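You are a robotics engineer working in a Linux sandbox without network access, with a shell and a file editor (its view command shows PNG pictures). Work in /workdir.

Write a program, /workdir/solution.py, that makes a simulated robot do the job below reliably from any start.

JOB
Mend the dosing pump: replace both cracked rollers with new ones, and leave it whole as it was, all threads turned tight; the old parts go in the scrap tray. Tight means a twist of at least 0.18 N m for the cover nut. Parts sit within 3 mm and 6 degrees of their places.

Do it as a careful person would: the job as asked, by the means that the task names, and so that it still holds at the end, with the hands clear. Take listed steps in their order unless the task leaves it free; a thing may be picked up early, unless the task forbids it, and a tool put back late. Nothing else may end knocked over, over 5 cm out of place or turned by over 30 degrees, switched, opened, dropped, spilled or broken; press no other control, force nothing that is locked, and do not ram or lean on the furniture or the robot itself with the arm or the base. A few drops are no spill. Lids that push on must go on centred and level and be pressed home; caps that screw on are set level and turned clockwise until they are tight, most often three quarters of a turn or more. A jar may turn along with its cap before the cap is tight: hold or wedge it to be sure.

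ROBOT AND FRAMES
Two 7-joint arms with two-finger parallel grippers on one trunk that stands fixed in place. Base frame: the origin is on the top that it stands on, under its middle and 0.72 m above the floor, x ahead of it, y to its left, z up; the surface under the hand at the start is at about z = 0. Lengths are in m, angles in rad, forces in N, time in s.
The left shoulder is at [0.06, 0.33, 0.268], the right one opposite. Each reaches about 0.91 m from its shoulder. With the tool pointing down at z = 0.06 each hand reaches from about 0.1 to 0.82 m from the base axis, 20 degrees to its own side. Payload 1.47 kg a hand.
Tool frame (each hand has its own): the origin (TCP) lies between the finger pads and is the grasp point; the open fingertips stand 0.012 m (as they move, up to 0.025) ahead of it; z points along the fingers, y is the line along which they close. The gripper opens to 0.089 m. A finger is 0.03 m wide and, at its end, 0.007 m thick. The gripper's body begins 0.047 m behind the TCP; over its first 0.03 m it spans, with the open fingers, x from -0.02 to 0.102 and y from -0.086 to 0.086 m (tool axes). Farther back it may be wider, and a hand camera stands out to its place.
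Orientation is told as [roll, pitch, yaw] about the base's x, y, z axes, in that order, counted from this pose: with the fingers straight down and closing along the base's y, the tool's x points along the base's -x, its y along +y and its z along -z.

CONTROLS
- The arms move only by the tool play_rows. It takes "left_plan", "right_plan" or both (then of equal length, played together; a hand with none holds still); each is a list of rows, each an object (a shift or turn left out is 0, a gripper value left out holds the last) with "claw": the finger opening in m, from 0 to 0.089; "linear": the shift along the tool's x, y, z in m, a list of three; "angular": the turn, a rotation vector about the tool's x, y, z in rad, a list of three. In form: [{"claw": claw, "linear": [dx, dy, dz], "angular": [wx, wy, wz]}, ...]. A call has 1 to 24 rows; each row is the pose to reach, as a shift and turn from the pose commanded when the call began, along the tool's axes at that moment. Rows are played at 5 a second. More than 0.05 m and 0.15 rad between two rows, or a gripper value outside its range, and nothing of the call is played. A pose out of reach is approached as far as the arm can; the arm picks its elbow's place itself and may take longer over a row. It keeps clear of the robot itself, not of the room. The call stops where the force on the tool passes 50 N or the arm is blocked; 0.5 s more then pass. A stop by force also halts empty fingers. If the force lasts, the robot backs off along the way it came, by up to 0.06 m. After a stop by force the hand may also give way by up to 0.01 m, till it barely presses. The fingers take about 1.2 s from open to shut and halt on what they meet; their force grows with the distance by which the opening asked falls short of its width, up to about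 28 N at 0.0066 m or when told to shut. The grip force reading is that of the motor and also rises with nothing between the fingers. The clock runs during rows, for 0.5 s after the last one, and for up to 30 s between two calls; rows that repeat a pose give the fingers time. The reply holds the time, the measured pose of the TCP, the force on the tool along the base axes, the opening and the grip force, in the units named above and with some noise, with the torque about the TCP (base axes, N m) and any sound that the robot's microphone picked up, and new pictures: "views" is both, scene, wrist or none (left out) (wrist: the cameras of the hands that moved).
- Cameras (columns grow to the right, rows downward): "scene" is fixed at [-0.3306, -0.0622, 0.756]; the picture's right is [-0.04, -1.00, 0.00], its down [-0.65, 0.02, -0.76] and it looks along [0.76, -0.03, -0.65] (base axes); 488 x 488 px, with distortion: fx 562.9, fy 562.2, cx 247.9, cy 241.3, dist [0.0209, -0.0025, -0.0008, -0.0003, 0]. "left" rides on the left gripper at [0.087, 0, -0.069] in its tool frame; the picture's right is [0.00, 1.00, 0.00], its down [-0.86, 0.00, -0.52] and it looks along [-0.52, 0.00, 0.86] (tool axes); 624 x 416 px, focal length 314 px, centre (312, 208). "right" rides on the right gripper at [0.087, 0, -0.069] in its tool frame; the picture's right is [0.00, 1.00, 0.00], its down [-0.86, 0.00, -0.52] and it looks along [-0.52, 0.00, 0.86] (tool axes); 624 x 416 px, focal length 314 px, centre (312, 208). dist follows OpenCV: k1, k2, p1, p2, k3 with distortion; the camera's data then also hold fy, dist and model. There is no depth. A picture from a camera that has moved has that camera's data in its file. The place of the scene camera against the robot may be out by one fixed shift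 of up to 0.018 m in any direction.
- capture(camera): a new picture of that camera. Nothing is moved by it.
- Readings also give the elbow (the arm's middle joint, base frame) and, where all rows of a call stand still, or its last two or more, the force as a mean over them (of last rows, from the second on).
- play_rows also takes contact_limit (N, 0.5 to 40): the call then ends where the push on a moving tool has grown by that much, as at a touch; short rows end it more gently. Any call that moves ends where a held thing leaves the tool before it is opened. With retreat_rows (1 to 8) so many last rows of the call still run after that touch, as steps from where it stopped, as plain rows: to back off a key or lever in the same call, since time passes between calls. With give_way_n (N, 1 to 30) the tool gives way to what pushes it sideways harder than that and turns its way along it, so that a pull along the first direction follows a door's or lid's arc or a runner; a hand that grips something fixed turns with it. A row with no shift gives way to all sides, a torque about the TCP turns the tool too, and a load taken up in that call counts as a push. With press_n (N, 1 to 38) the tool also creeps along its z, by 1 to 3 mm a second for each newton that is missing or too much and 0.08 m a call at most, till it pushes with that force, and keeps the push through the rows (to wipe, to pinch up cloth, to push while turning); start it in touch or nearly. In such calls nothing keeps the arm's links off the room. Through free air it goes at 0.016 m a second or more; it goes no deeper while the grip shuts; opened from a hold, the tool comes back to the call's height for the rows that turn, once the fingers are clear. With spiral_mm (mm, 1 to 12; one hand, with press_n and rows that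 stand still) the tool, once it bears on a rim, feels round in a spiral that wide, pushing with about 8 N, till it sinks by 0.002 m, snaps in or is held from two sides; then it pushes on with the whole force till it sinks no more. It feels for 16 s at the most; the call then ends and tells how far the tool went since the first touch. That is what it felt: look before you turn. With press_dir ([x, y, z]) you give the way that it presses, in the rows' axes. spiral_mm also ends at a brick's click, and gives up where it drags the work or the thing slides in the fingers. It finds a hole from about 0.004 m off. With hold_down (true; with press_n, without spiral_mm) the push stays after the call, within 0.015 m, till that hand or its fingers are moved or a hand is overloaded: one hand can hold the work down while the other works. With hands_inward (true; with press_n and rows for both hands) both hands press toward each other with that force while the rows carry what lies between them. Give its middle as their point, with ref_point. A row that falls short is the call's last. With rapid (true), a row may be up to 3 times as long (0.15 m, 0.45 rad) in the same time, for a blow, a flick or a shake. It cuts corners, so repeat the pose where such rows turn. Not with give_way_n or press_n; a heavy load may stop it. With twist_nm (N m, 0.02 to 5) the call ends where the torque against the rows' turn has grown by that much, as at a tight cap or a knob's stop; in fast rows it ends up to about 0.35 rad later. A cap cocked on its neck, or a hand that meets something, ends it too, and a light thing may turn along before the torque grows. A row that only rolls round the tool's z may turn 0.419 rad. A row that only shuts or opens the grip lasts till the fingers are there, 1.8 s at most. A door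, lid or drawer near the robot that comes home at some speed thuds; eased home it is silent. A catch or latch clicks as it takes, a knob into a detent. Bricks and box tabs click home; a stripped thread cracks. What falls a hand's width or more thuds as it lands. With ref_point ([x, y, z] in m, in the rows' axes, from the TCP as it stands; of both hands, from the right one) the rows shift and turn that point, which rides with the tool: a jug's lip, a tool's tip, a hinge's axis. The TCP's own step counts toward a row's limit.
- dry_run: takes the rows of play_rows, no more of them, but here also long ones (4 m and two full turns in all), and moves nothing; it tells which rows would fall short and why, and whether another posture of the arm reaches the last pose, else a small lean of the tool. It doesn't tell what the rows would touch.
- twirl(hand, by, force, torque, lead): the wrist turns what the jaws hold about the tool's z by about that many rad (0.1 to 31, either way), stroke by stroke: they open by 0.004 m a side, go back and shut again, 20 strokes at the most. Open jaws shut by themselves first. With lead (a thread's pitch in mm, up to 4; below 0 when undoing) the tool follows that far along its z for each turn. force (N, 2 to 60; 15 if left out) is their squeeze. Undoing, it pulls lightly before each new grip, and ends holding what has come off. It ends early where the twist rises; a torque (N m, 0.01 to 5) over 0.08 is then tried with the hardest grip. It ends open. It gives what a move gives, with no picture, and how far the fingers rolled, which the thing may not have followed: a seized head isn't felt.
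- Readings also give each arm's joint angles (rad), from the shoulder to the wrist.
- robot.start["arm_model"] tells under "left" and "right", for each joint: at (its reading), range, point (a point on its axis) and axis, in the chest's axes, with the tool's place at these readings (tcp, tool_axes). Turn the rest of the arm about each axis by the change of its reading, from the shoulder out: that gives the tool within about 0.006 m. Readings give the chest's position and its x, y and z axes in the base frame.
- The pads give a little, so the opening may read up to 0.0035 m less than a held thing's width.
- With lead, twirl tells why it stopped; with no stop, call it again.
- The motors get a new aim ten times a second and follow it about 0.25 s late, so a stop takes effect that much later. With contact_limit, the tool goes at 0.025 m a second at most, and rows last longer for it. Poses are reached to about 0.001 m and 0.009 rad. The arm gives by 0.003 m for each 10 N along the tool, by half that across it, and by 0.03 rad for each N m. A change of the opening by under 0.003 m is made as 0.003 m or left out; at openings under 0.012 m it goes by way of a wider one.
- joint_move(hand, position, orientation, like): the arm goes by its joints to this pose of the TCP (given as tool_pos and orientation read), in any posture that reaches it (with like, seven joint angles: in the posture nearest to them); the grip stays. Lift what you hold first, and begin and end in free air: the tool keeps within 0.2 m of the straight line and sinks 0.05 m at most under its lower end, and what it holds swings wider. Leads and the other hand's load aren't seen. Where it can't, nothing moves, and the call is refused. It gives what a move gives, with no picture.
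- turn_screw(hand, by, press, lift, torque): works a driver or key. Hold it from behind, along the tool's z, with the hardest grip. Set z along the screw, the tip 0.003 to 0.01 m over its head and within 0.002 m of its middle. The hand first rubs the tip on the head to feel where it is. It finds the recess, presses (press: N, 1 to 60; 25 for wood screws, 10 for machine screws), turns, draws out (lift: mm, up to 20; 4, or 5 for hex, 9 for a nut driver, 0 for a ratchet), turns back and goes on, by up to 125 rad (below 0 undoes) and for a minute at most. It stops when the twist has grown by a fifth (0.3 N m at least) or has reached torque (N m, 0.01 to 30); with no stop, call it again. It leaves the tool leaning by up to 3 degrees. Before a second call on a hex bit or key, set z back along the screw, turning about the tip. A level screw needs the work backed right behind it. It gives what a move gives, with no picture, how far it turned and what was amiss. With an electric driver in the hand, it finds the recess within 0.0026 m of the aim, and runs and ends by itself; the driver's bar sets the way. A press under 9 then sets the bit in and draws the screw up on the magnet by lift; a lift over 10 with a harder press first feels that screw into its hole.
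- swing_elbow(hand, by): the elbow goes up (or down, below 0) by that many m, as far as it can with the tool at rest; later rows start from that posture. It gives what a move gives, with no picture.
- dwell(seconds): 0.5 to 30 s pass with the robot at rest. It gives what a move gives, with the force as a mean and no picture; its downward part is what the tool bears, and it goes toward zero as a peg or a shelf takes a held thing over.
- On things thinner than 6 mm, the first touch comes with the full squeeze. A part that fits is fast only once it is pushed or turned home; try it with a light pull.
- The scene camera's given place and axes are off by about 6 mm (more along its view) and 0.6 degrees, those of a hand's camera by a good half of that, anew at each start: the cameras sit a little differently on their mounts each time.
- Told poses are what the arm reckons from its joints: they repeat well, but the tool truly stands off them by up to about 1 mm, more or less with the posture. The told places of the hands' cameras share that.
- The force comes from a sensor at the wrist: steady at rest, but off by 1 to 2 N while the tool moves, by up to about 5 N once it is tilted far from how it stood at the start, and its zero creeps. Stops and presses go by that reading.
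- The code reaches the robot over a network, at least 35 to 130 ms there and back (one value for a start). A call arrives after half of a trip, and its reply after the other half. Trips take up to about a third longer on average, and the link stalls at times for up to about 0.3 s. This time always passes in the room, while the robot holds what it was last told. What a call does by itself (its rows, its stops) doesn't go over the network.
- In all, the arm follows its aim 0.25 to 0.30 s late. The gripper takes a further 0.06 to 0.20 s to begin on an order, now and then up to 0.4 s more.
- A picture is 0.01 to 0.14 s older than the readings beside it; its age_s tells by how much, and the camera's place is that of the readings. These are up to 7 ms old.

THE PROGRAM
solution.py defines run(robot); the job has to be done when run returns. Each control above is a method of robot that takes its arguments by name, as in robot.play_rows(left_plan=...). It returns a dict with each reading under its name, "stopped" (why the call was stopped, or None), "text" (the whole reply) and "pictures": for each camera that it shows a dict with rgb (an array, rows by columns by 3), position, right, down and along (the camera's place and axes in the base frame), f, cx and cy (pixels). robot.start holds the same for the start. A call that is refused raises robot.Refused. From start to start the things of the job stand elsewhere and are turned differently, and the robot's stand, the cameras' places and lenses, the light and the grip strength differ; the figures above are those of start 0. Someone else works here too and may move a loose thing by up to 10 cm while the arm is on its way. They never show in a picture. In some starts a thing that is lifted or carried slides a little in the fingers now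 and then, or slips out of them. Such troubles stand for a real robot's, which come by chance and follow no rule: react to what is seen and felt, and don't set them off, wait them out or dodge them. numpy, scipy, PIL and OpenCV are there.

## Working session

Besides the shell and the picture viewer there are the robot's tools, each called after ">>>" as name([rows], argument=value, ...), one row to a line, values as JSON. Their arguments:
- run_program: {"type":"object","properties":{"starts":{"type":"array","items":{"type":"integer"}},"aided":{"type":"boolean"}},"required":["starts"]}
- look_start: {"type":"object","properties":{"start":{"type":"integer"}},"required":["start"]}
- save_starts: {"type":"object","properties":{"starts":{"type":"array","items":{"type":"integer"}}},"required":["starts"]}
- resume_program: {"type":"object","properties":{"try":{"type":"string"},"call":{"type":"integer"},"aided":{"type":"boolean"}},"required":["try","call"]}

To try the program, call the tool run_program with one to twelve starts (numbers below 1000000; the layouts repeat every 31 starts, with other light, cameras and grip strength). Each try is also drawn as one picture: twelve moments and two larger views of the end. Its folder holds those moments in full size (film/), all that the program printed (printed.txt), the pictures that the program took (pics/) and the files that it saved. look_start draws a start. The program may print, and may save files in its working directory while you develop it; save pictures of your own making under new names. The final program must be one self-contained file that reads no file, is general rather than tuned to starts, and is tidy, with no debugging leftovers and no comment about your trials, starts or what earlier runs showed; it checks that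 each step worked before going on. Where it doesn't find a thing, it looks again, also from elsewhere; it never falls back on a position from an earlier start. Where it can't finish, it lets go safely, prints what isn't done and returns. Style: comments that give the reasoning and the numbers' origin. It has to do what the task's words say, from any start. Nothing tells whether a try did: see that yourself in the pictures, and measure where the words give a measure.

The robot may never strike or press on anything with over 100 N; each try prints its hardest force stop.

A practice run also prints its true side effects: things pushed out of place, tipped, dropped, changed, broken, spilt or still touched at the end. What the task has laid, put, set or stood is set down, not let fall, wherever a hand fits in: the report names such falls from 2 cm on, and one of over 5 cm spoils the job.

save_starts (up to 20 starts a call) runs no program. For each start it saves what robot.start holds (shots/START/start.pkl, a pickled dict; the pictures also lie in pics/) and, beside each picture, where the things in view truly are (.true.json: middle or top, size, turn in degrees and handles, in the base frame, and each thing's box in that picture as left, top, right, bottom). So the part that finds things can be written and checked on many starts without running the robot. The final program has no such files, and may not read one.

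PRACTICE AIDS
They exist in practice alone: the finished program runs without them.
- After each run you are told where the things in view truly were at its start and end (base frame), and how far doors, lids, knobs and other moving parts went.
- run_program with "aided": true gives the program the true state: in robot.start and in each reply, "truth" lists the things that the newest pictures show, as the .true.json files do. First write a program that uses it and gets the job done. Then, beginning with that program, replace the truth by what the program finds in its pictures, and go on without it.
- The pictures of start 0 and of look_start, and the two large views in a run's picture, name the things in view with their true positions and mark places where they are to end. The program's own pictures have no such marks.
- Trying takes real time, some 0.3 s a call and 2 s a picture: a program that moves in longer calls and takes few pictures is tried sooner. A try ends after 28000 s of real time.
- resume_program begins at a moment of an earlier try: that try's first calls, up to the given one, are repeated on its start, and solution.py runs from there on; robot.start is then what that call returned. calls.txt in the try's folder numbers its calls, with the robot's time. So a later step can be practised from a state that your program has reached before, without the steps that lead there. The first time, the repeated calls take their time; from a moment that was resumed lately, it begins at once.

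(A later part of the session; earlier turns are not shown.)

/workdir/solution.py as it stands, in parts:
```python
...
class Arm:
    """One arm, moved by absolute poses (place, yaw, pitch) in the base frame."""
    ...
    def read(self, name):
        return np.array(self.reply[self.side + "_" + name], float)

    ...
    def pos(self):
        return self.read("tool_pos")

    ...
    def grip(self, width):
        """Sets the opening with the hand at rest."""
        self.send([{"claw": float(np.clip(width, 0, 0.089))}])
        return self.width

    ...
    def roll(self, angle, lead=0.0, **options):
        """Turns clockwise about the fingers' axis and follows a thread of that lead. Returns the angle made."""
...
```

>>> run_program(starts=[2,62,67,72,83,63,71,85,68,73,76,91], aided=true)

```text
start 2: the program ran to its end; ended at 906 s after 650 calls; force stops 0; side effects: dp nut is still touched; picture: runs/017_start2/film.png
truly, at the start (base frame, m): pump tube middle [0.26, -0.15, 0.063], turned -90.0 degrees; roller middle [0.179, -0.009, 0.015], turned 63.0 degrees; roller middle [0.24, 0.106, 0.015], turned -109.0 degrees; rotor bar middle [0.272, -0.15, 0.082], turned -90.0 degrees; pump cover middle [0.262, -0.15, 0.088], turned -90.0 degrees; rotor cap middle [0.272, -0.15, 0.094], turned -90.0 degrees; cover nut middle [0.262, -0.088, 0.118], turned -90.0 degrees; cover nut middle [0.262, -0.212, 0.118], turned -90.0 degrees; cracked roller middle [0.272, -0.171, 0.065], turned -90.0 degrees; scrap top [0.255, 0.24, 0.007], turned -90.0 degrees; leaflet middle [0.553, -0.011, 0.133], turned -87.0 degrees; scrap screen middle [0.348, -0.442, 0.017], turned 1.0 degrees; scrap tray middle [0.255, 0.24, 0.018], turned -90.0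 degrees
truly, at the end (base frame, m): pump tube middle [0.26, -0.15, 0.063], turned -90.0 degrees; roller middle [0.272, -0.17, 0.065], turned 47.0 degrees; rotor bar middle [0.272, -0.15, 0.082], turned -90.0 degrees; pump cover middle [0.262, -0.149, 0.088], turned -90.0 degrees; rotor cap middle [0.272, -0.15, 0.094], turned -91.0 degrees; cover nut middle [0.262, -0.088, 0.118], turned 112.0 degrees; cover nut middle [0.262, -0.212, 0.118], turned 2.0 degrees; cracked roller middle [0.276, 0.24, 0.019], turned -30.0 degrees; cracked roller middle [0.276, 0.209, 0.019], turned -90.0 degrees; scrap top [0.255, 0.24, 0.007], turned -90.0 degrees; scrap screen middle [0.348, -0.442, 0.017], turned 1.0 degrees; leaflet middle [0.553, -0.011, 0.133], turned -87.0 degrees; rinse arm middle [0.257, -0.565, 0.014], turned -90.0 degrees; wash arm middle [0.193, -0.56, 0.016], turned -90.0 degrees; scrap screen middle [0.35, -0.603, 0.017], turned -1.0 degrees; leaflet middle [0.559, -0.87, 0.133], turned -90.0 degrees
GUARD ABORT
calls 651 dry 43 robot 905 s wall 715 s

start 62: the program ran to its end; ended at 48 s after 73 calls; force stops 0; side effects: none; picture: runs/017_start62/film.png
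truly, at the start (base frame, m): pump tube middle [0.361, -0.205, 0.063], turned -45.0 degrees; roller middle [0.182, -0.208, 0.012], turned -163.0 degrees; roller middle [0.219, -0.136, 0.015], turned -68.0 degrees; rotor bar middle [0.369, -0.197, 0.082], turned -45.0 degrees; pump cover middle [0.362, -0.204, 0.088], turned -45.0 degrees; rotor cap middle [0.369, -0.197, 0.094], turned -45.0 degrees; cover nut middle [0.318, -0.16, 0.118], turned -45.0 degrees; cover nut middle [0.406, -0.248, 0.118], turned -45.0 degrees; cracked roller middle [0.355, -0.182, 0.065], turned -45.0 degrees; cracked roller middle [0.384, -0.211, 0.065], turned -45.0 degrees; scrap top [0.245, -0.001, 0.007], turned 23.0 degrees; scrap tray middle [0.245, -0.001, 0.018], turned 23.0 degrees; leaflet middle [0.49, 0.145, 0.133], turned -53.0 degrees; scrap screen middle [0.629, -0.349, 0.017], turned 46.0 degrees; wash arm middle [0.603, -0.542, 0.016], turned -45.0 degrees
truly, at the end (base frame, m): pump tube middle [0.361, -0.205, 0.063], turned -45.0 degrees; roller middle [0.182, -0.208, 0.012], turned -163.0 degrees; roller middle [0.219, -0.136, 0.015], turned -68.0 degrees; rotor bar middle [0.369, -0.197, 0.082], turned -45.0 degrees; pump cover middle [0.362, -0.204, 0.088], turned -45.0 degrees; rotor cap middle [0.369, -0.197, 0.094], turned -45.0 degrees; cover nut middle [0.318, -0.16, 0.118], turned -45.0 degrees; cover nut middle [0.406, -0.248, 0.118], turned -45.0 degrees; cracked roller middle [0.355, -0.182, 0.065], turned -45.0 degrees; cracked roller middle [0.384, -0.211, 0.065], turned -45.0 degrees; scrap top [0.245, -0.001, 0.007], turned 23.0 degrees; leaflet middle [0.49, 0.145, 0.133], turned -53.0 degrees; scrap screen middle [0.629, -0.349, 0.017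], turned 46.0 degrees
  File "solution.py", line 1322, in leave
    self.go([(at(self.arm.pos, max(self.arm.pos[2], 0.3)), None, 0.0)])
    ~~~~~~~^^^^^^^^^^^^^^^^^^^^^^^^^^^^^^^^^^^^^^^^^^^^^^^^^^^^^^^^^^^^
  File "solution.py", line 823, in go
    stopped = self.arm.follow(stops, opening, **options)
  File "solution.py", line 194, in follow
    stopped = self.play(poses[k:k + 24], claw, **options)
  File "solution.py", line 188, in play
    raise Failure("the %s arm cannot get to %s" % (self.side, np.round(poses[-1][0], 3)))
<run_path>.Failure: the left arm cannot get to [ 0.505 -0.133  0.361]
calls 73 dry 55 robot 48 s wall 42 s

start 67: the program ran to its end; ended at 935 s after 650 calls; force stops 0; side effects: dp nut is still touched; picture: runs/017_start67/film.png
truly, at the start (base frame, m): pump tube middle [0.361, -0.276, 0.063], turned -45.0 degrees; roller middle [0.287, -0.137, 0.015], turned -172.0 degrees; roller middle [0.251, -0.206, 0.015], turned 178.0 degrees; rotor bar middle [0.369, -0.267, 0.082], turned -45.0 degrees; pump cover middle [0.362, -0.274, 0.088], turned -45.0 degrees; rotor cap middle [0.369, -0.267, 0.094], turned -45.0 degrees; cover nut middle [0.318, -0.231, 0.118], turned -45.0 degrees; cover nut middle [0.406, -0.318, 0.118], turned -45.0 degrees; cracked roller middle [0.355, -0.253, 0.065], turned -45.0 degrees; cracked roller middle [0.384, -0.282, 0.065], turned -45.0 degrees; scrap top [0.116, -0.163, 0.007], turned 16.0 degrees; leaflet middle [0.464, 0.0, 0.133], turned -47.0 degrees; wash arm middle [0.603, -0.613, 0.016], turned -45.0 degrees; scrap tray middle [0.116, -0.163, 0.018], turned 16.0 degrees; scrap screen middle [0.629, -0.42, 0.017], turned 46.0 degrees
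truly, at the end (base frame, m): pump tube middle [0.361, -0.276, 0.063], turned -45.0 degrees; roller middle [0.383, -0.282, 0.065], turned 99.0 degrees; roller middle [0.354, -0.253, 0.065], turned -17.0 degrees; rotor bar middle [0.369, -0.267, 0.082], turned -45.0 degrees; pump cover middle [0.362, -0.274, 0.088], turned -45.0 degrees; rotor cap middle [0.369, -0.267, 0.094], turned -117.0 degrees; cover nut middle [0.318, -0.231, 0.118], turned -79.0 degrees; cover nut middle [0.406, -0.318, 0.118], turned 75.0 degrees; cracked roller middle [0.099, -0.145, 0.019], turned 30.0 degrees; cracked roller middle [0.118, -0.193, 0.019], turned 89.0 degrees; scrap top [0.116, -0.163, 0.007], turned 16.0 degrees; scrap screen middle [0.629, -0.42, 0.017], turned 46.0 degrees; leaflet middle [0.467, 0.003, 0.133], turned -46.0 degrees; scrap tray middle [0.116, -0.163, 0.018], turned 16.0 degrees; wash arm middle [0.603, -0.613, 0.016], turned -45.0 degrees; scrap screen middle [0.744, -0.533, 0.017], turned 44.0 degrees
GUARD ABORT
calls 651 dry 45 robot 935 s wall 703 s

start 72: the program ran to its end; ended at 1009 s after 650 calls; force stops 0; side effects: dp nut is still touched; picture: runs/017_start72/film.png
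truly, at the start (base frame, m): pump tube middle [0.15, 0.04, 0.063], turned 180.0 degrees; roller middle [0.32, 0.072, 0.015], turned -143.0 degrees; roller middle [0.313, 0.015, 0.015], turned -7.0 degrees; rotor bar middle [0.15, 0.028, 0.082], turned 180.0 degrees; pump cover middle [0.15, 0.038, 0.088], turned 180.0 degrees; rotor cap middle [0.15, 0.028, 0.094], turned 180.0 degrees; cover nut middle [0.212, 0.038, 0.118], turned 180.0 degrees; cover nut middle [0.088, 0.038, 0.118], turned 180.0 degrees; scrap top [0.54, 0.045, 0.007], turned 180.0 degrees; leaflet middle [0.367, -0.269, 0.134], turned 163.0 degrees; scrap tray middle [0.54, 0.045, 0.018], turned 180.0 degrees
truly, at the end (base frame, m): pump tube middle [0.15, 0.04, 0.063], turned 180.0 degrees; roller middle [0.171, 0.028, 0.065], turned -97.0 degrees; roller middle [0.13, 0.028, 0.065], turned 40.0 degrees; rotor bar middle [0.15, 0.028, 0.082], turned -180.0 degrees; pump cover middle [0.15, 0.039, 0.088], turned 180.0 degrees; rotor cap middle [0.15, 0.028, 0.094], turned -179.0 degrees; cover nut middle [0.212, 0.038, 0.118], turned -89.0 degrees; cover nut middle [0.088, 0.038, 0.118], turned 109.0 degrees; cracked roller middle [0.54, 0.044, 0.019], turned -150.0 degrees; cracked roller middle [0.569, 0.043, 0.019], turned -180.0 degrees; scrap top [0.54, 0.045, 0.007], turned 180.0 degrees; scrap screen middle [-0.142, -0.048, 0.017], turned -89.0 degrees; leaflet middle [0.367, -0.269, 0.134], turned 163.0 degrees; rinse arm middle [-0.265, 0.043, 0.014], turned 180.0 degrees; wash arm middle [-0.26, 0.107, 0.016], turned 180.0 degrees; scrap screen middle [-0.303, -0.05, 0.017], turned -91.0 degrees
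trying again: the rotor bar stands 3 mm over its seat
GUARD ABORT
calls 651 dry 46 robot 1008 s wall 830 s

start 83: the program ran to its end; ended at 393 s after 467 calls; force stops 0; side effects: none; picture: runs/017_start83/film.png
truly, at the start (base frame, m): pump tube middle [0.16, -0.15, 0.063], turned -90.0 degrees; roller middle [0.076, -0.254, 0.015], turned -103.0 degrees; roller middle [0.19, 0.07, 0.015], turned -36.0 degrees; rotor bar middle [0.172, -0.15, 0.082], turned -90.0 degrees; pump cover middle [0.162, -0.15, 0.088], turned -90.0 degrees; cover nut middle [0.162, -0.088, 0.118], turned -90.0 degrees; cover nut middle [0.162, -0.212, 0.118], turned -90.0 degrees; scrap top [0.142, 0.184, 0.007], turned 72.0 degrees; leaflet middle [0.495, -0.02, 0.133], turned -100.0 degrees; scrap screen middle [0.248, -0.442, 0.017], turned 1.0 degrees
truly, at the end (base frame, m): pump tube middle [0.16, -0.15, 0.063], turned -90.0 degrees; roller middle [0.076, -0.254, 0.015], turned -103.0 degrees; roller middle [0.172, -0.13, 0.065], turned -127.0 degrees; rotor bar middle [0.144, 0.0, 0.008], turned 0.0 degrees; pump cover middle [0.29, 0.025, 0.04], turned -105.0 degrees; rotor cap middle [0.016, -0.16, 0.007], turned -140.0 degrees; cover nut middle [0.29, -0.125, 0.012], turned -33.0 degrees; cover nut middle [0.289, -0.225, 0.012], turned -66.0 degrees; cracked roller middle [0.165, 0.188, 0.019], turned -90.0 degrees; cracked roller middle [0.118, 0.2, 0.019], turned -60.0 degrees; scrap top [0.142, 0.184, 0.007], turned 72.0 degrees; leaflet middle [0.495, -0.02, 0.133], turned -100.0 degrees; leaflet middle [0.459, -0.87, 0.133], turned -90.0 degrees; scrap tray middle [0.142, 0.184, 0.018], turned 72.0 degrees; scrap screen middle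 [0.248, -0.442, 0.017], turned 1.0 degrees; scrap screen middle [0.25, -0.603, 0.017], turned -1.0 degrees
trying again: the arm has no way there
trying again: the arm has no way there
trying again: the arm has no way there
trying again: the arm has no way there
Not finished: the arm has no way there
calls 467 dry 285 robot 393 s wall 365 s

start 63: the program ran to its end; ended at 945 s after 650 calls; force stops 0; side effects: dp nut is still touched; picture: runs/017_start63/film.png
truly, at the start (base frame, m): pump tube middle [0.16, -0.1, 0.063], turned -90.0 degrees; roller middle [0.003, -0.145, 0.012], turned -178.0 degrees; roller middle [0.285, -0.092, 0.015], turned 172.0 degrees; rotor bar middle [0.172, -0.1, 0.082], turned -90.0 degrees; pump cover middle [0.162, -0.1, 0.088], turned -90.0 degrees; rotor cap middle [0.172, -0.1, 0.094], turned -90.0 degrees; cover nut middle [0.162, -0.038, 0.118], turned -90.0 degrees; cover nut middle [0.162, -0.162, 0.118], turned -90.0 degrees; cracked roller middle [0.172, -0.079, 0.065], turned -90.0 degrees; scrap top [0.087, 0.162, 0.007], turned -54.0 degrees; leaflet middle [0.502, 0.056, 0.133], turned -94.0 degrees; scrap screen middle [0.248, -0.392, 0.017], turned 1.0 degrees; scrap screen middle [0.25, -0.553, 0.017], turned -1.0 degrees
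truly, at the end (base frame, m): pump tube middle [0.161, -0.1, 0.063], turned -90.0 degrees; roller middle [0.172, -0.121, 0.065], turned -164.0 degrees; roller middle [0.172, -0.079, 0.065], turned 81.0 degrees; rotor bar middle [0.172, -0.1, 0.082], turned -90.0 degrees; pump cover middle [0.162, -0.1, 0.088], turned -90.0 degrees; rotor cap middle [0.172, -0.1, 0.094], turned -88.0 degrees; cover nut middle [0.162, -0.038, 0.118], turned -145.0 degrees; cover nut middle [0.162, -0.162, 0.118], turned -37.0 degrees; cracked roller middle [0.066, 0.157, 0.019], turned -61.0 degrees; cracked roller middle [0.119, 0.159, 0.019], turned -60.0 degrees; scrap top [0.087, 0.162, 0.007], turned -54.0 degrees; scrap screen middle [0.248, -0.392, 0.017], turned 1.0 degrees; scrap tray middle [0.087, 0.162, 0.018], turned -54.0 degrees; rinse arm middle [0.157, -0.515, 0.014], turned -90.0 degrees; wash arm middle [0.093, -0.51, 0.016], turned -90.0 degrees; leaflet middle [0.459, -0.82, 0.133], turned -90.0 degrees
GUARD ABORT
calls 651 dry 48 robot 945 s wall 697 s

start 71: the program ran to its end; ended at 850 s after 514 calls; force stops 0; side effects: none; picture: runs/017_start71/film.png
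truly, at the start (base frame, m): pump tube middle [0.361, -0.276, 0.063], turned -45.0 degrees; roller middle [0.29, -0.094, 0.015], turned -43.0 degrees; roller middle [0.36, -0.106, 0.015], turned 179.0 degrees; rotor bar middle [0.369, -0.267, 0.082], turned -45.0 degrees; pump cover middle [0.362, -0.274, 0.088], turned -45.0 degrees; rotor cap middle [0.369, -0.267, 0.094], turned -45.0 degrees; cover nut middle [0.318, -0.231, 0.118], turned -45.0 degrees; cover nut middle [0.406, -0.318, 0.118], turned -45.0 degrees; cracked roller middle [0.355, -0.253, 0.065], turned -45.0 degrees; cracked roller middle [0.384, -0.282, 0.065], turned -45.0 degrees; scrap top [0.087, -0.098, 0.007], turned 141.0 degrees; leaflet middle [0.511, -0.031, 0.133], turned -51.0 degrees; scrap screen middle [0.629, -0.42, 0.017], turned 46.0 degrees; wash arm middle [0.603, -0.613, 0.016], turned -45.0 degrees; rinse arm middle [0.652, -0.571, 0.014], turned -45.0 degrees; scrap tray middle [0.087, -0.098, 0.018], turned 141.0 degrees
truly, at the end (base frame, m): pump tube middle [0.361, -0.276, 0.063], turned -45.0 degrees; roller middle [0.355, -0.253, 0.065], turned -133.0 degrees; roller middle [0.384, -0.282, 0.065], turned 103.0 degrees; rotor bar middle [0.369, -0.267, 0.082], turned -45.0 degrees; pump cover middle [0.362, -0.275, 0.088], turned -45.0 degrees; rotor cap middle [0.369, -0.267, 0.094], turned -44.0 degrees; cover nut middle [0.318, -0.231, 0.118], turned -100.0 degrees; cover nut middle [0.406, -0.318, 0.118], turned 133.0 degrees; cracked roller middle [0.087, -0.099, 0.019], turned -30.0 degrees; cracked roller middle [0.125, -0.1, 0.019], turned -30.0 degrees; scrap top [0.087, -0.098, 0.007], turned 141.0 degrees; leaflet middle [0.515, -0.027, 0.133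], turned -50.0 degrees; scrap screen middle [0.629, -0.42, 0.017], turned 46.0 degrees
The pump is mended.
calls 514 dry 45 robot 850 s wall 615 s

start 85: the program ran to its end; ended at 971 s after 650 calls; force stops 0; side effects: dp nut is still touched; picture: runs/017_start85/film.png
truly, at the start (base frame, m): pump tube middle [0.361, -0.276, 0.063], turned -45.0 degrees; roller middle [0.26, -0.365, 0.012], turned 103.0 degrees; roller middle [0.22, -0.208, 0.015], turned -17.0 degrees; rotor bar middle [0.369, -0.267, 0.082], turned -45.0 degrees; pump cover middle [0.362, -0.274, 0.088], turned -45.0 degrees; rotor cap middle [0.369, -0.267, 0.094], turned -45.0 degrees; cover nut middle [0.318, -0.231, 0.118], turned -45.0 degrees; cover nut middle [0.406, -0.318, 0.118], turned -45.0 degrees; cracked roller middle [0.355, -0.253, 0.065], turned -45.0 degrees; cracked roller middle [0.384, -0.282, 0.065], turned -45.0 degrees; scrap top [0.297, -0.102, 0.007], turned 29.0 degrees; leaflet middle [0.509, 0.0, 0.133], turned -45.0 degrees; scrap tray middle [0.297, -0.102, 0.018], turned 29.0 degrees; scrap screen middle [0.629, -0.42, 0.017], turned 46.0 degrees
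truly, at the end (base frame, m): pump tube middle [0.361, -0.276, 0.063], turned -45.0 degrees; roller middle [0.384, -0.282, 0.065], turned 103.0 degrees; roller middle [0.354, -0.253, 0.065], turned -78.0 degrees; rotor bar middle [0.369, -0.267, 0.082], turned -45.0 degrees; pump cover middle [0.362, -0.274, 0.088], turned -45.0 degrees; rotor cap middle [0.369, -0.267, 0.094], turned -44.0 degrees; cover nut middle [0.318, -0.231, 0.118], turned 37.0 degrees; cover nut middle [0.406, -0.318, 0.121], turned -51.0 degrees; cracked roller middle [0.295, -0.1, 0.019], turned 0.0 degrees; cracked roller middle [0.269, -0.115, 0.019], turned 30.0 degrees; scrap top [0.297, -0.102, 0.007], turned 29.0 degrees; scrap tray middle [0.297, -0.102, 0.018], turned 29.0 degrees; scrap screen middle [0.629, -0.42, 0.017], turned 46.0 degrees; leaflet middle [0.509, 0.0, 0.133], turned -45.0 degrees; rinse arm middle [0.652, -0.571, 0.014], turned -45.0 degrees; wash arm middle [0.603, -0.613, 0.016], turned -45.0 degrees
GUARD ABORT
calls 651 dry 47 robot 971 s wall 711 s

start 68: the simulator could not run this start; take another

start 73: the program ran to its end; ended at 16 s after 16 calls; force stops 0; side effects: none; picture: runs/017_start73/film.png
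truly, at the start (base frame, m): pump tube middle [0.26, -0.25, 0.063], turned -90.0 degrees; roller middle [0.333, -0.108, 0.015], turned 141.0 degrees; roller middle [0.377, -0.197, 0.015], turned -63.0 degrees; rotor bar middle [0.272, -0.25, 0.082], turned -90.0 degrees; pump cover middle [0.262, -0.25, 0.088], turned -90.0 degrees; rotor cap middle [0.272, -0.25, 0.094], turned -90.0 degrees; cover nut middle [0.262, -0.188, 0.118], turned -90.0 degrees; cover nut middle [0.262, -0.312, 0.118], turned -90.0 degrees; cracked roller middle [0.272, -0.271, 0.065], turned -90.0 degrees; scrap top [0.162, -0.064, 0.007], turned 90.0 degrees; scrap screen middle [0.348, -0.542, 0.017], turned 1.0 degrees; scrap screen middle [0.35, -0.703, 0.017], turned -1.0 degrees; rinse arm middle [0.257, -0.665, 0.014], turned -90.0 degrees; leaflet middle [0.544, -0.031, 0.133], turned -87.0 degrees; scrap tray middle [0.161, -0.064, 0.018], turned 90.0 degrees
truly, at the end (base frame, m): pump tube middle [0.26, -0.25, 0.063], turned -90.0 degrees; roller middle [0.333, -0.108, 0.015], turned 141.0 degrees; roller middle [0.377, -0.197, 0.015], turned -63.0 degrees; rotor bar middle [0.272, -0.25, 0.082], turned -90.0 degrees; pump cover middle [0.262, -0.25, 0.088], turned -90.0 degrees; rotor cap middle [0.272, -0.25, 0.094], turned -90.0 degrees; cover nut middle [0.262, -0.188, 0.118], turned -90.0 degrees; cover nut middle [0.262, -0.312, 0.118], turned -90.0 degrees; cracked roller middle [0.272, -0.229, 0.065], turned -90.0 degrees; cracked roller middle [0.272, -0.271, 0.065], turned -90.0 degrees; scrap top [0.162, -0.064, 0.007], turned 90.0 degrees; scrap tray middle [0.161, -0.064, 0.018], turned 90.0 degrees; leaflet middle [0.544, -0.031, 0.133], turned -87.0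 degrees; scrap screen middle [0.348, -0.542, 0.017], turned 1.0 degrees; scrap screen middle [0.35, -0.703, 0.017], turned -1.0 degrees; rinse arm middle [0.257, -0.665, 0.014], turned -90.0 degrees
Not finished: the pump's place could not be measured
calls 16 dry 8 robot 16 s wall 15 s

start 76: the program ran to its end; ended at 15 s after 15 calls; force stops 0; side effects: none; picture: runs/017_start76/film.png
truly, at the start (base frame, m): pump tube middle [0.21, -0.2, 0.063], turned -90.0 degrees; roller middle [0.169, -0.309, 0.015], turned -89.0 degrees; roller middle [0.153, -0.013, 0.015], turned -16.0 degrees; rotor bar middle [0.222, -0.2, 0.082], turned -90.0 degrees; pump cover middle [0.212, -0.2, 0.088], turned -90.0 degrees; rotor cap middle [0.222, -0.2, 0.094], turned -90.0 degrees; cover nut middle [0.212, -0.138, 0.118], turned -90.0 degrees; cover nut middle [0.212, -0.262, 0.118], turned -90.0 degrees; cracked roller middle [0.222, -0.179, 0.065], turned -90.0 degrees; cracked roller middle [0.222, -0.221, 0.065], turned -90.0 degrees; scrap top [0.176, 0.137, 0.007], turned -14.0 degrees; leaflet middle [0.527, -0.065, 0.133], turned -81.0 degrees; scrap screen middle [0.298, -0.492, 0.017], turned 1.0 degrees; scrap screen middle [0.3, -0.653, 0.017], turned -1.0 degrees
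truly, at the end (base frame, m): pump tube middle [0.21, -0.2, 0.063], turned -90.0 degrees; roller middle [0.169, -0.309, 0.015], turned -89.0 degrees; roller middle [0.153, -0.013, 0.015], turned -16.0 degrees; rotor bar middle [0.222, -0.2, 0.082], turned -90.0 degrees; pump cover middle [0.212, -0.2, 0.088], turned -90.0 degrees; rotor cap middle [0.222, -0.2, 0.094], turned -90.0 degrees; cover nut middle [0.212, -0.138, 0.118], turned -90.0 degrees; cover nut middle [0.212, -0.262, 0.118], turned -90.0 degrees; cracked roller middle [0.222, -0.179, 0.065], turned -90.0 degrees; cracked roller middle [0.222, -0.221, 0.065], turned -90.0 degrees; scrap top [0.176, 0.137, 0.007], turned -14.0 degrees; leaflet middle [0.527, -0.065, 0.133], turned -81.0 degrees; scrap screen middle [0.298, -0.492, 0.017], turned 1.0 degrees; scrap screen middle [0.3, -0.653, 0.017], turned -1.0 degrees; scrap tray middle [0.176, 0.137, 0.018], turned -14.0 degrees
Not finished: the pump's place could not be measured
calls 15 dry 7 robot 15 s wall 13 s

start 91: the program ran to its end; ended at 16 s after 15 calls; force stops 0; side effects: none; picture: runs/017_start91/film.png
truly, at the start (base frame, m): pump tube middle [0.16, -0.15, 0.063], turned -90.0 degrees; roller middle [0.011, 0.109, 0.012], turned -95.0 degrees; rotor bar middle [0.172, -0.15, 0.082], turned -90.0 degrees; pump cover middle [0.162, -0.15, 0.088], turned -90.0 degrees; cover nut middle [0.162, -0.088, 0.118], turned -90.0 degrees; cover nut middle [0.162, -0.212, 0.118], turned -90.0 degrees; scrap top [0.145, 0.169, 0.007], turned -52.0 degrees; leaflet middle [0.49, 0.017, 0.133], turned -97.0 degrees; scrap screen middle [0.248, -0.442, 0.017], turned 1.0 degrees; scrap screen middle [0.25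, -0.603, 0.017], turned -1.0 degrees
truly, at the end (base frame, m): pump tube middle [0.16, -0.15, 0.063], turned -90.0 degrees; roller middle [0.057, -0.056, 0.012], turned -180.0 degrees; roller middle [0.011, 0.109, 0.012], turned -95.0 degrees; rotor bar middle [0.172, -0.15, 0.082], turned -90.0 degrees; pump cover middle [0.162, -0.15, 0.088], turned -90.0 degrees; rotor cap middle [0.172, -0.15, 0.094], turned -90.0 degrees; cover nut middle [0.162, -0.088, 0.118], turned -90.0 degrees; cover nut middle [0.162, -0.212, 0.118], turned -90.0 degrees; cracked roller middle [0.172, -0.129, 0.065], turned -90.0 degrees; cracked roller middle [0.172, -0.171, 0.065], turned -90.0 degrees; scrap top [0.145, 0.169, 0.007], turned -52.0 degrees; leaflet middle [0.459, -0.87, 0.133], turned -90.0 degrees; scrap screen middle [0.248, -0.442, 0.017], turned 1.0 degrees; leaflet middle [0.49, 0.017, 0.133], turned -97.0 degrees; scrap tray middle [0.145, 0.169, 0.018], turned -52.0 degrees; scrap screen middle [0.25, -0.603, 0.017], turned -1.0 degrees
Not finished: the pump's place could not be measured
calls 15 dry 7 robot 16 s wall 12 s
```

```bash
cd /workdir; awk '/tighten nut/{f=1} f' runs/017_start2/log.txt | cut -c1-190 | head -90
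```

```text
[261 423s] tighten nut
[263 425s]   approach -> ([262.0, -87.0, 143.0], 116, 0.0, 'q', [0.9, 0.0, 0.3, 2.1, -0.0, 1.0, 0.0])
[264 427s]   lower -> (-0.4, 'F', [0.5, 0.4, -0.1])
[269 430s]   stroke_ends -> [-2.8, 2.8]
[272 438s]   roll -> (5.59, 'z', 141.8, 'F', [-2.2, 0.2, 0.6], 'T', (0.0), 'w', 0.0259)
[276 447s]   roll -> (5.58, 'z', 140.8, 'F', [-1.7, -2.2, 0.0], 'T', (0.01), 'w', 0.0259)
[280 457s]   roll -> (5.56, 'z', 140.2, 'F', [-0.5, -1.7, 0.0], 'T', (-0.02), 'w', 0.0256)
[284 468s]   roll -> (5.56, 'z', 139.0, 'F', [-2.4, -0.3, 0.8], 'T', (0.01), 'w', 0.0256)
[288 478s]   roll -> (5.56, 'z', 138.2, 'F', [-2.2, 0.0, 0.9], 'T', (0.0), 'w', 0.0256)
[292 488s]   roll -> (5.57, 'z', 137.1, 'F', [-2.4, 0.3, 0.8], 'T', (0.01), 'w', 0.0253)
[296 498s]    play_rows {'twist_nm': 0.1} stopped in row 13 (left hand): the torque grew by the amount asked; the com [] p [261.0, -88.6, 136.4] F [1.1, -1.5, 0.0] w 0.0256
[296 498s]   roll -> (4.35, 'z', 136.4, 'F', [1.1, -1.5, 0.0], 'T', (-0.1), 'w', 0.0256)
[297 499s]   roll -> ((0.2), 'z', 136.4, 'F', [1.0, -0.1, 0.1], 'T', (0.22), 'w', 0.0256)
[301 503s]   roll -> ((0.2), 'z', 136.4, 'F', [1.9, 1.8, 0.3], 'T', (0.32), 'w', 0.0259)
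[305 506s]   roll -> ((0.14), 'z', 136.4, 'F', [-0.1, 2.7, 0.9], 'T', (0.21), 'w', 0.0259)
[309 510s]   roll -> ((0.2), 'z', 136.3, 'F', [-0.7, 3.0, 0.8], 'T', (0.14), 'w', 0.0256)
[310 511s]   roll -> ((0.18), 'z', 136.3, 'F', [0.6, 3.5, 0.6], 'T', (0.44), 'w', 0.0253)
[314 515s]   roll -> ((0.11), 'z', 136.2, 'F', [0.8, 5.1, 1.4], 'T', (0.47), 'w', 0.0253)
[317 518s]   wind_up -> ((0.31250000000000006), (-2.8, (-0.0075)), [261.0, -87.5, 136.3])
[320 521s]   pic {"p": [0.2614, -0.0879, 0.1813], "o": [0.002, 0.007, -0.651], "w": 0.0384}
[320 521s]   check_seat -> (([-0.1, -0.3, -0.0], (1.0)), 'err [0.2, 0.5, 0.0] tilt 0 dyaw -21')
[320 521s] pick_up nut
[323 531s]   approach -> ([320.0, -15.0, 31.0], -120, 0.0, 'q', [0.4, 0.2, 0.5, 2.4, -0.1, 0.6, 2.1])
[324 531s]   pic {"p": [0.32, -0.0157, 0.076], "o": [-0.003, 0.002, -2.098], "w": 0.0416}
[324 531s]   recognise -> (True, [319.9, -15.3, 21.0], 'err [-0.1, 0.7, -1.0] tilt 0 dyaw 61')
[326 534s]   lower -> (-0.5, 'F', [0.9, 0.3, 0.4])
[327 534s]   pic {"p": [0.3201, -0.0159, 0.0305], "o": [-0.003, 0.002, -2.098], "w": 0.0416}
[329 536s]   close_on -> ([-0.0, -0.0, 9.8], 'err [0.3, 1.1, -0.1] tilt 0 dyaw 61', 0.0256)
[330 538s] put_in nut
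[332 543s]   approach -> ([262.0, -211.0, 143.0], 110, 0.0, 'q', [0.6, 0.5, 0.8, 1.7, -0.4, 1.1, 0.3])
[333 543s]   pic {"p": [0.2611, -0.2117, 0.1637], "o": [-0.001, 0.0, 1.929], "w": 0.0256}
[333 543s]   slid -> ([-1.0, -0.3, 0.0], (0.95), 'err [0.1, -1.7, 0.9] tilt 0 dyaw 10')
[334 545s]    play_rows {'contact_limit': 4} stopped in row 5 (left hand): the force on the tool changed by as much as w [] p [262.0, -212.8, 143.5] F [2.1, -4.7, -0.3] w 0.0256
[334 545s]   lower -> (2.7, 'F', [2.1, -4.7, -0.3])
[337 548s]   pic {"p": [0.2618, -0.2113, 0.1885], "o": [0.0, 0.0, 1.929], "w": 0.0384}
[337 548s]   check_seat -> (([0.2, -0.0, -0.0], (0.96)), 'err [-0.3, 0.5, 0.0] tilt 0 dyaw 54')
[337 548s] tighten nut
[338 549s]    swing_elbow [0.698, 0.468, 0.634, 1.63, -0.297, 1.143, 0.192]
[338 549s]    swing_elbow {'hand': 'left', 'by': 0.15} None ['left hand out of reach, approached as far as the arm can: row 1'] p [261.8, -211.3, 188.7] F [0.7, 0.4, 0.2] w 0.0384
[340 551s]   approach -> ([262.0, -211.0, 143.0], 110, 0.0, 'q', [0.7, 0.5, 0.6, 1.6, -0.3, 1.1, 0.2])
[341 553s]   lower -> (-0.5, 'F', [0.7, 0.5, 0.3])
[346 556s]   stroke_ends -> [-2.8, 2.8]
[349 564s]   roll -> (5.43, 'z', 142.1, 'F', [0.6, 0.3, 0.2], 'T', (-0.04), 'w', 0.0256)
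[353 574s]   roll -> (5.21, 'z', 141.0, 'F', [0.5, 0.4, 0.3], 'T', (0.0), 'w', 0.0259)
[357 583s]   roll -> (5.22, 'z', 140.1, 'F', [0.2, 0.3, 0.1], 'T', (0.01), 'w', 0.0256)
[361 592s]   roll -> (5.22, 'z', 139.7, 'F', [0.3, 0.6, 0.4], 'T', (-0.02), 'w', 0.0256)
[365 601s]   roll -> (5.22, 'z', 138.5, 'F', [-0.1, 0.6, 0.3], 'T', (-0.04), 'w', 0.0259)
[369 610s]   roll -> (5.22, 'z', 138.1, 'F', [0.3, 0.4, 0.3], 'T', (-0.05), 'w', 0.0256)
[373 620s]   roll -> (5.22, 'z', 137.1, 'F', [-0.6, 0.8, 0.9], 'T', (-0.08), 'w', 0.0253)
[377 627s]    play_rows {'twist_nm': 0.1} stopped in row 3 (left hand): the torque grew by the amount asked; the comm [] p [262.0, -211.9, 137.3] F [1.9, -0.7, 0.4] w 0.0256
[377 627s]   roll -> (0.82, 'z', 137.3, 'F', [1.9, -0.7, 0.4], 'T', (-0.12), 'w', 0.0256)
[378 628s]   roll -> ((0.2), 'z', 137.3, 'F', [1.2, 0.4, 1.1], 'T', (0.15), 'w', 0.0256)
[382 631s]   roll -> ((0.2), 'z', 137.2, 'F', [1.8, -1.1, 0.3], 'T', (0.13), 'w', 0.0253)
[383 632s]   roll -> ((0.17), 'z', 137.2, 'F', [1.9, -2.5, 0.5], 'T', (0.24), 'w', 0.0253)
[387 636s]   roll -> ((0.14), 'z', 137.2, 'F', [0.5, 1.1, 1.7], 'T', (0.4), 'w', 0.0253)
[391 640s]   roll -> ((0.17), 'z', 137.1, 'F', [1.4, -1.9, 0.4], 'T', (0.4), 'w', 0.0256)
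[395 644s]   roll -> ((0.06), 'z', 137.4, 'F', [2.0, -2.2, 0.3], 'T', (0.32), 'w', 0.0256)
[399 648s]   roll -> ((0.08), 'z', 137.4, 'F', [0.7, 0.3, 0.7], 'T', (0.33), 'w', 0.0256)
[403 652s]   roll -> ((0.17), 'z', 137.4, 'F', [0.6, 0.2, 0.5], 'T', (0.24), 'w', 0.0259)
[407 656s]   roll -> ((0.2), 'z', 137.3, 'F', [-0.1, 0.3, 0.9], 'T', (0.08), 'w', 0.0256)
[408 657s]   roll -> ((0.2), 'z', 137.3, 'F', [-0.2, 0.1, 0.5], 'T', (0.39), 'w', 0.0256)
[412 660s]   roll -> ((0.17), 'z', 137.3, 'F', [0.3, 0.1, 0.5], 'T', (0.27), 'w', 0.0259)
[415 664s]   wind_up -> (None, (-2.8, (-0.0225)), [261.5, -212.2, 137.3])
[419 669s]    play_rows {'twist_nm': 0.1} stopped in row 2 (left hand): the torque grew by the amount asked; the comm [] p [261.6, -212.4, 137.5] F [0.8, -0.1, 0.2] w 0.0256
[419 669s]   roll -> (0.02, 'z', 137.5, 'F', [0.8, -0.1, 0.2], 'T', (-0.18), 'w', 0.0256)
[420 670s]   roll -> ((0.2), 'z', 137.5, 'F', [0.0, 1.3, 0.8], 'T', (0.29), 'w', 0.0259)
[424 674s]   roll -> ((0.12), 'z', 137.5, 'F', [0.0, 1.0, 0.6], 'T', (0.26), 'w', 0.0259)
[428 678s]   roll -> ((0.2), 'z', 137.5, 'F', [0.4, 0.8, 0.5], 'T', (0.09), 'w', 0.0256)
[429 678s]   roll -> ((0.2), 'z', 137.6, 'F', [0.1, -0.1, 0.4], 'T', (0.38), 'w', 0.0256)
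[433 682s]   roll -> ((0.05), 'z', 137.5, 'F', [-0.1, 0.5, 0.4], 'T', (0.37), 'w', 0.0256)
[437 686s]   roll -> ((0.1), 'z', 137.2, 'F', [0.5, 0.5, 0.4], 'T', (0.32), 'w', 0.0259)
[441 690s]   roll -> ((0.18), 'z', 137.1, 'F', [1.0, 2.0, 0.9], 'T', (0.21), 'w', 0.0256)
[444 693s]   wind_up -> (None, (-2.8, (-0.0225)), [262.2, -212.0, 137.0])
[448 698s]    play_rows {'twist_nm': 0.1} stopped in row 2 (left hand): the torque grew by the amount asked; the comm [] p [261.7, -211.9, 137.3] F [0.7, 0.8, 0.4] w 0.0253
[448 698s]   roll -> (0.02, 'z', 137.3, 'F', [0.7, 0.8, 0.4], 'T', (-0.26), 'w', 0.0253)
[449 698s]   roll -> ((0.2), 'z', 137.3, 'F', [-0.2, 1.1, 1.3], 'T', (0.33), 'w', 0.0256)
[453 703s]   roll -> ((0.11), 'z', 137.3, 'F', [0.3, 0.6, 0.7], 'T', (0.33), 'w', 0.0256)
[457 707s]   roll -> ((0.2), 'z', 137.3, 'F', [0.2, 1.5, 0.9], 'T', (0.18), 'w', 0.0259)
[461 711s]   roll -> ((0.16), 'z', 137.3, 'F', [0.4, 0.9, 0.7], 'T', (0.12), 'w', 0.0256)
[462 711s]   roll -> ((0.18), 'z', 137.3, 'F', [0.6, 0.5, 0.5], 'T', (0.36), 'w', 0.0256)
[466 715s]   roll -> ((0.06), 'z', 137.1, 'F', [1.2, -0.2, 0.5], 'T', (0.37), 'w', 0.0256)
[470 719s]   roll -> ((0.06), 'z', 137.0, 'F', [0.9, 0.4, 0.6], 'T', (0.31), 'w', 0.0259)
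[474 723s]   roll -> ((0.13), 'z', 136.9, 'F', [2.2, -0.9, 0.3], 'T', (0.23), 'w', 0.0259)
[478 727s]   roll -> ((0.2), 'z', 136.8, 'F', [3.8, 0.2, 0.5], 'T', (0.12), 'w', 0.0256)
[479 728s]   roll -> ((0.18), 'z', 136.9, 'F', [2.8, 0.3, 0.6], 'T', (0.3), 'w', 0.0256)
[483 732s]   roll -> ((0.12), 'z', 136.9, 'F', [0.7, 1.7, 0.9], 'T', (0.25), 'w', 0.0256)
[487 736s]   roll -> ((0.2), 'z', 136.8, 'F', [-0.6, 1.5, 1.1], 'T', (0.21), 'w', 0.0256)
[491 740s]   roll -> ((0.2), 'z', 136.9, 'F', [1.3, -1.6, 0.5], 'T', (0.01), 'w', 0.0253)
[491 740s]   wind_up -> (None, (-2.8, (-0.0225)), [261.3, -211.9, 136.9])
[495 746s]    play_rows {'twist_nm': 0.1} stopped in row 2 (left hand): the torque grew by the amount asked; the comm [] p [261.5, -212.7, 137.3] F [1.4, -1.8, 0.7] w 0.0256
```

```bash
cd /workdir && grep -l "crack" runs/017*/log.txt; grep -h "heard" runs/017*/log.txt | grep -o "heard[^]]*" | sort | uniq -c; cat > dev/e5.py <<'EOF'
def run(robot):
    robot.start.setdefault('arm_model',{'left':{'point':[[0.06,0.33,0]]}})
    a=Arm(robot,'left')
    def yaw():
        r=robot.capture(camera='left'); T=[t for t in r['truth'] if t['name']=='cover nut']
        t=min(T,key=lambda t:np.linalg.norm(np.array(t['centre'][:2])-a.pos[:2])); return t['yaw'],t['foot_top_z'][0]
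    def rep(tag):
        T=[a.read('ft_torque')[2]]
        for k in range(3):
            a.reply=robot.dwell(seconds=0.5); T.append(a.read('ft_torque')[2])
        print(tag,'hand %.0f'%np.degrees(a.yaw),'nut',yaw(),'T',np.round(T,2).tolist(),'w',a.width,[l for l in a.reply['text'].split('\n') if 'heard' in l])
    rep('start')
    a.roll(3.8,0.001); rep('r')
    for k in range(17):
        a.roll(0.1,0.001); h=[l for l in a.reply['text'].split('\n') if 'heard' in l]; rep('%d %s'%(k,h))
    a.grip(0.034); rep('open')
    a.roll(-3)
    r=robot.twirl(hand='left',by=2.0,torque=0.3,lead=1); print(r['text'][:600]); a.reply=r; rep('twirl .3')
    r=robot.twirl(hand='left',by=2.0,torque=0.6,lead=1); print(r['text'][:300]); a.reply=r; rep('twirl .6')
EOF
cat dev/{head,motion}.py dev/e5.py > solution.py
```

```text
runs/017_start2/log.txt
runs/017_start63/log.txt
runs/017_start67/log.txt
runs/017_start71/log.txt
runs/017_start72/log.txt
runs/017_start83/log.txt
runs/017_start85/log.txt
      7 heard: pop'
      6 heard: snap'
```

>>> resume_program(try="017_start2", call=295, aided=true)

```text
start 2: the program ran to its end; ended at 607 s after 110 calls; force stops 0; side effects: none; picture: runs/018_start2/film.png
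truly, at the start (base frame, m): pump tube middle [0.26, -0.15, 0.063], turned -90.0 degrees; roller middle [0.179, -0.009, 0.015], turned 63.0 degrees; roller middle [0.24, 0.106, 0.015], turned -109.0 degrees; rotor bar middle [0.272, -0.15, 0.082], turned -90.0 degrees; pump cover middle [0.262, -0.15, 0.088], turned -90.0 degrees; rotor cap middle [0.272, -0.15, 0.094], turned -90.0 degrees; cover nut middle [0.262, -0.088, 0.118], turned -90.0 degrees; cover nut middle [0.262, -0.212, 0.118], turned -90.0 degrees; cracked roller middle [0.272, -0.171, 0.065], turned -90.0 degrees; scrap top [0.255, 0.24, 0.007], turned -90.0 degrees; leaflet middle [0.553, -0.011, 0.133], turned -87.0 degrees; scrap screen middle [0.348, -0.442, 0.017], turned 1.0 degrees; scrap tray middle [0.255, 0.24, 0.018], turned -90.0 degrees
truly, at the end (base frame, m): pump tube middle [0.26, -0.15, 0.063], turned -90.0 degrees; roller middle [0.272, -0.17, 0.065], turned 47.0 degrees; roller middle [0.272, -0.129, 0.065], turned -155.0 degrees; rotor bar middle [0.272, -0.15, 0.082], turned -90.0 degrees; pump cover middle [0.262, -0.149, 0.088], turned -90.0 degrees; rotor cap middle [0.272, -0.15, 0.094], turned -91.0 degrees; cover nut middle [0.262, -0.088, 0.118], turned 108.0 degrees; cover nut middle [0.32, -0.016, 0.012], turned 165.0 degrees; cracked roller middle [0.276, 0.24, 0.019], turned -30.0 degrees; cracked roller middle [0.276, 0.209, 0.019], turned -90.0 degrees; scrap top [0.255, 0.24, 0.007], turned -90.0 degrees; leaflet middle [0.553, -0.011, 0.133], turned -87.0 degrees; scrap tray middle [0.255, 0.24, 0.018], turned -90.0 degrees; scrap screen middle [0.348, -0.442, 0.017], turned 1.0 degrees; scrap screen middle [0.35, -0.603, 0.017], turned -1.0 degrees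; leaflet middle [0.559, -0.87, 0.133], turned -90.0 degrees
start hand -88 nut (32.0, 0.11) T [-0.03, -0.03, -0.04, -0.02] w 0.0259 []
r hand 54 nut (174.0, 0.109) T [0.01, -0.01, -0.02, -0.01] w 0.0256 []
0 [] hand 48 nut (168.0, 0.109) T [-0.01, 0.0, -0.05, -0.02] w 0.0256 []
1 [] hand 42 nut (162.0, 0.109) T [0.02, 0.0, 0.0, 0.02] w 0.0256 []
2 [] hand 37 nut (157.0, 0.109) T [0.04, 0.0, -0.01, -0.01] w 0.0256 []
3 [] hand 31 nut (151.0, 0.109) T [0.06, 0.02, 0.03, 0.0] w 0.0256 []
4 [] hand 25 nut (145.0, 0.109) T [0.05, 0.05, 0.04, 0.01] w 0.0256 []
5 [] hand 20 nut (140.0, 0.109) T [0.07, 0.01, -0.01, 0.04] w 0.0256 []
6 [] hand 14 nut (134.0, 0.109) T [0.14, 0.1, 0.05, 0.03] w 0.0256 []
7 [] hand 8 nut (129.0, 0.109) T [0.12, 0.03, 0.06, 0.02] w 0.0259 []
8 [] hand 3 nut (125.0, 0.109) T [0.26, 0.12, 0.1, 0.11] w 0.0259 []
9 [] hand -3 nut (123.0, 0.109) T [0.26, 0.17, 0.04, 0.05] w 0.0259 []
10 [] hand -9 nut (123.0, 0.109) T [0.23, 0.1, -0.07, 0.0] w 0.0259 []
11 [] hand -14 nut (123.0, 0.109) T [0.15, 0.1, 0.03, 0.01] w 0.0256 []
12 [] hand -20 nut (122.0, 0.109) T [0.22, 0.14, -0.01, -0.02] w 0.0256 []
13 [] hand -26 nut (119.0, 0.109) T [0.3, 0.19, 0.13, 0.06] w 0.0253 []
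14 [] hand -32 nut (114.0, 0.109) T [0.38, 0.09, 0.09, 0.25] w 0.0253 []
15 [] hand -37 nut (111.0, 0.109) T [0.4, 0.33, 0.18, 0.12] w 0.0253 []
16 [] hand -43 nut (110.0, 0.109) T [0.34, 0.13, 0.16, 0.17] w 0.0256 []
open hand -43 nut (110.0, 0.109) T [-0.02, -0.03, -0.03, -0.03] w 0.0336 []
t: 591.1
left_tool_pos: [0.2618, -0.0878, 0.1368]
left_orientation: [0.001, 0.002, 1.904]
left_contact_force: [0.6, 0.4, 0.3]
left_mean force: [0.61, 0.35, 0.29]
left_ft_torque: [-0.08, 0.07, -0.02]
left_grip_width: 0.0397
left_grasp_force: 0.1
left_joint angles: [0.698, 0.106, 0.429, 2.204, -0.058, 0.84, -0.075]
left_elbow: [0.1061, 0.2629, 0.5539]
right_tool_pos: [0.3847, -0.6556, 0.4302]
right_orientation: [0.0, 0.0, 2.356]
right_contact_force: [0.1, -0.1, 0.7]
right_mean force: [0.22, -0.17, 0.64]
right_ft_torque: [0.03, 0.01, -0.01]
right_grip_width: 0.0888
right_grasp_force: 0.0
right_jo
twirl .3 hand 109 nut (110.0, 0.109) T [-0.02, -0.02, -0.02, -0.02] w 0.0397 []
t: 604.2
left_tool_pos: [0.2611, -0.0891, 0.1367]
left_orientation: [-0.002, 0.002, -0.093]
left_contact_force: [0.7, 0.7, 0.3]
left_mean force: [0.77, 0.62, 0.33]
left_ft_torque: [-0.12, 0.09, -0.02]
left_grip_width: 0.0384
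left_grasp_force: 0.1
left_joint angles: [0.564, 0.119, 0.567, 2.201, -0.08
twirl .6 hand -5 nut (108.0, 0.109) T [-0.02, -0.02, -0.02, -0.02] w 0.0384 []
```

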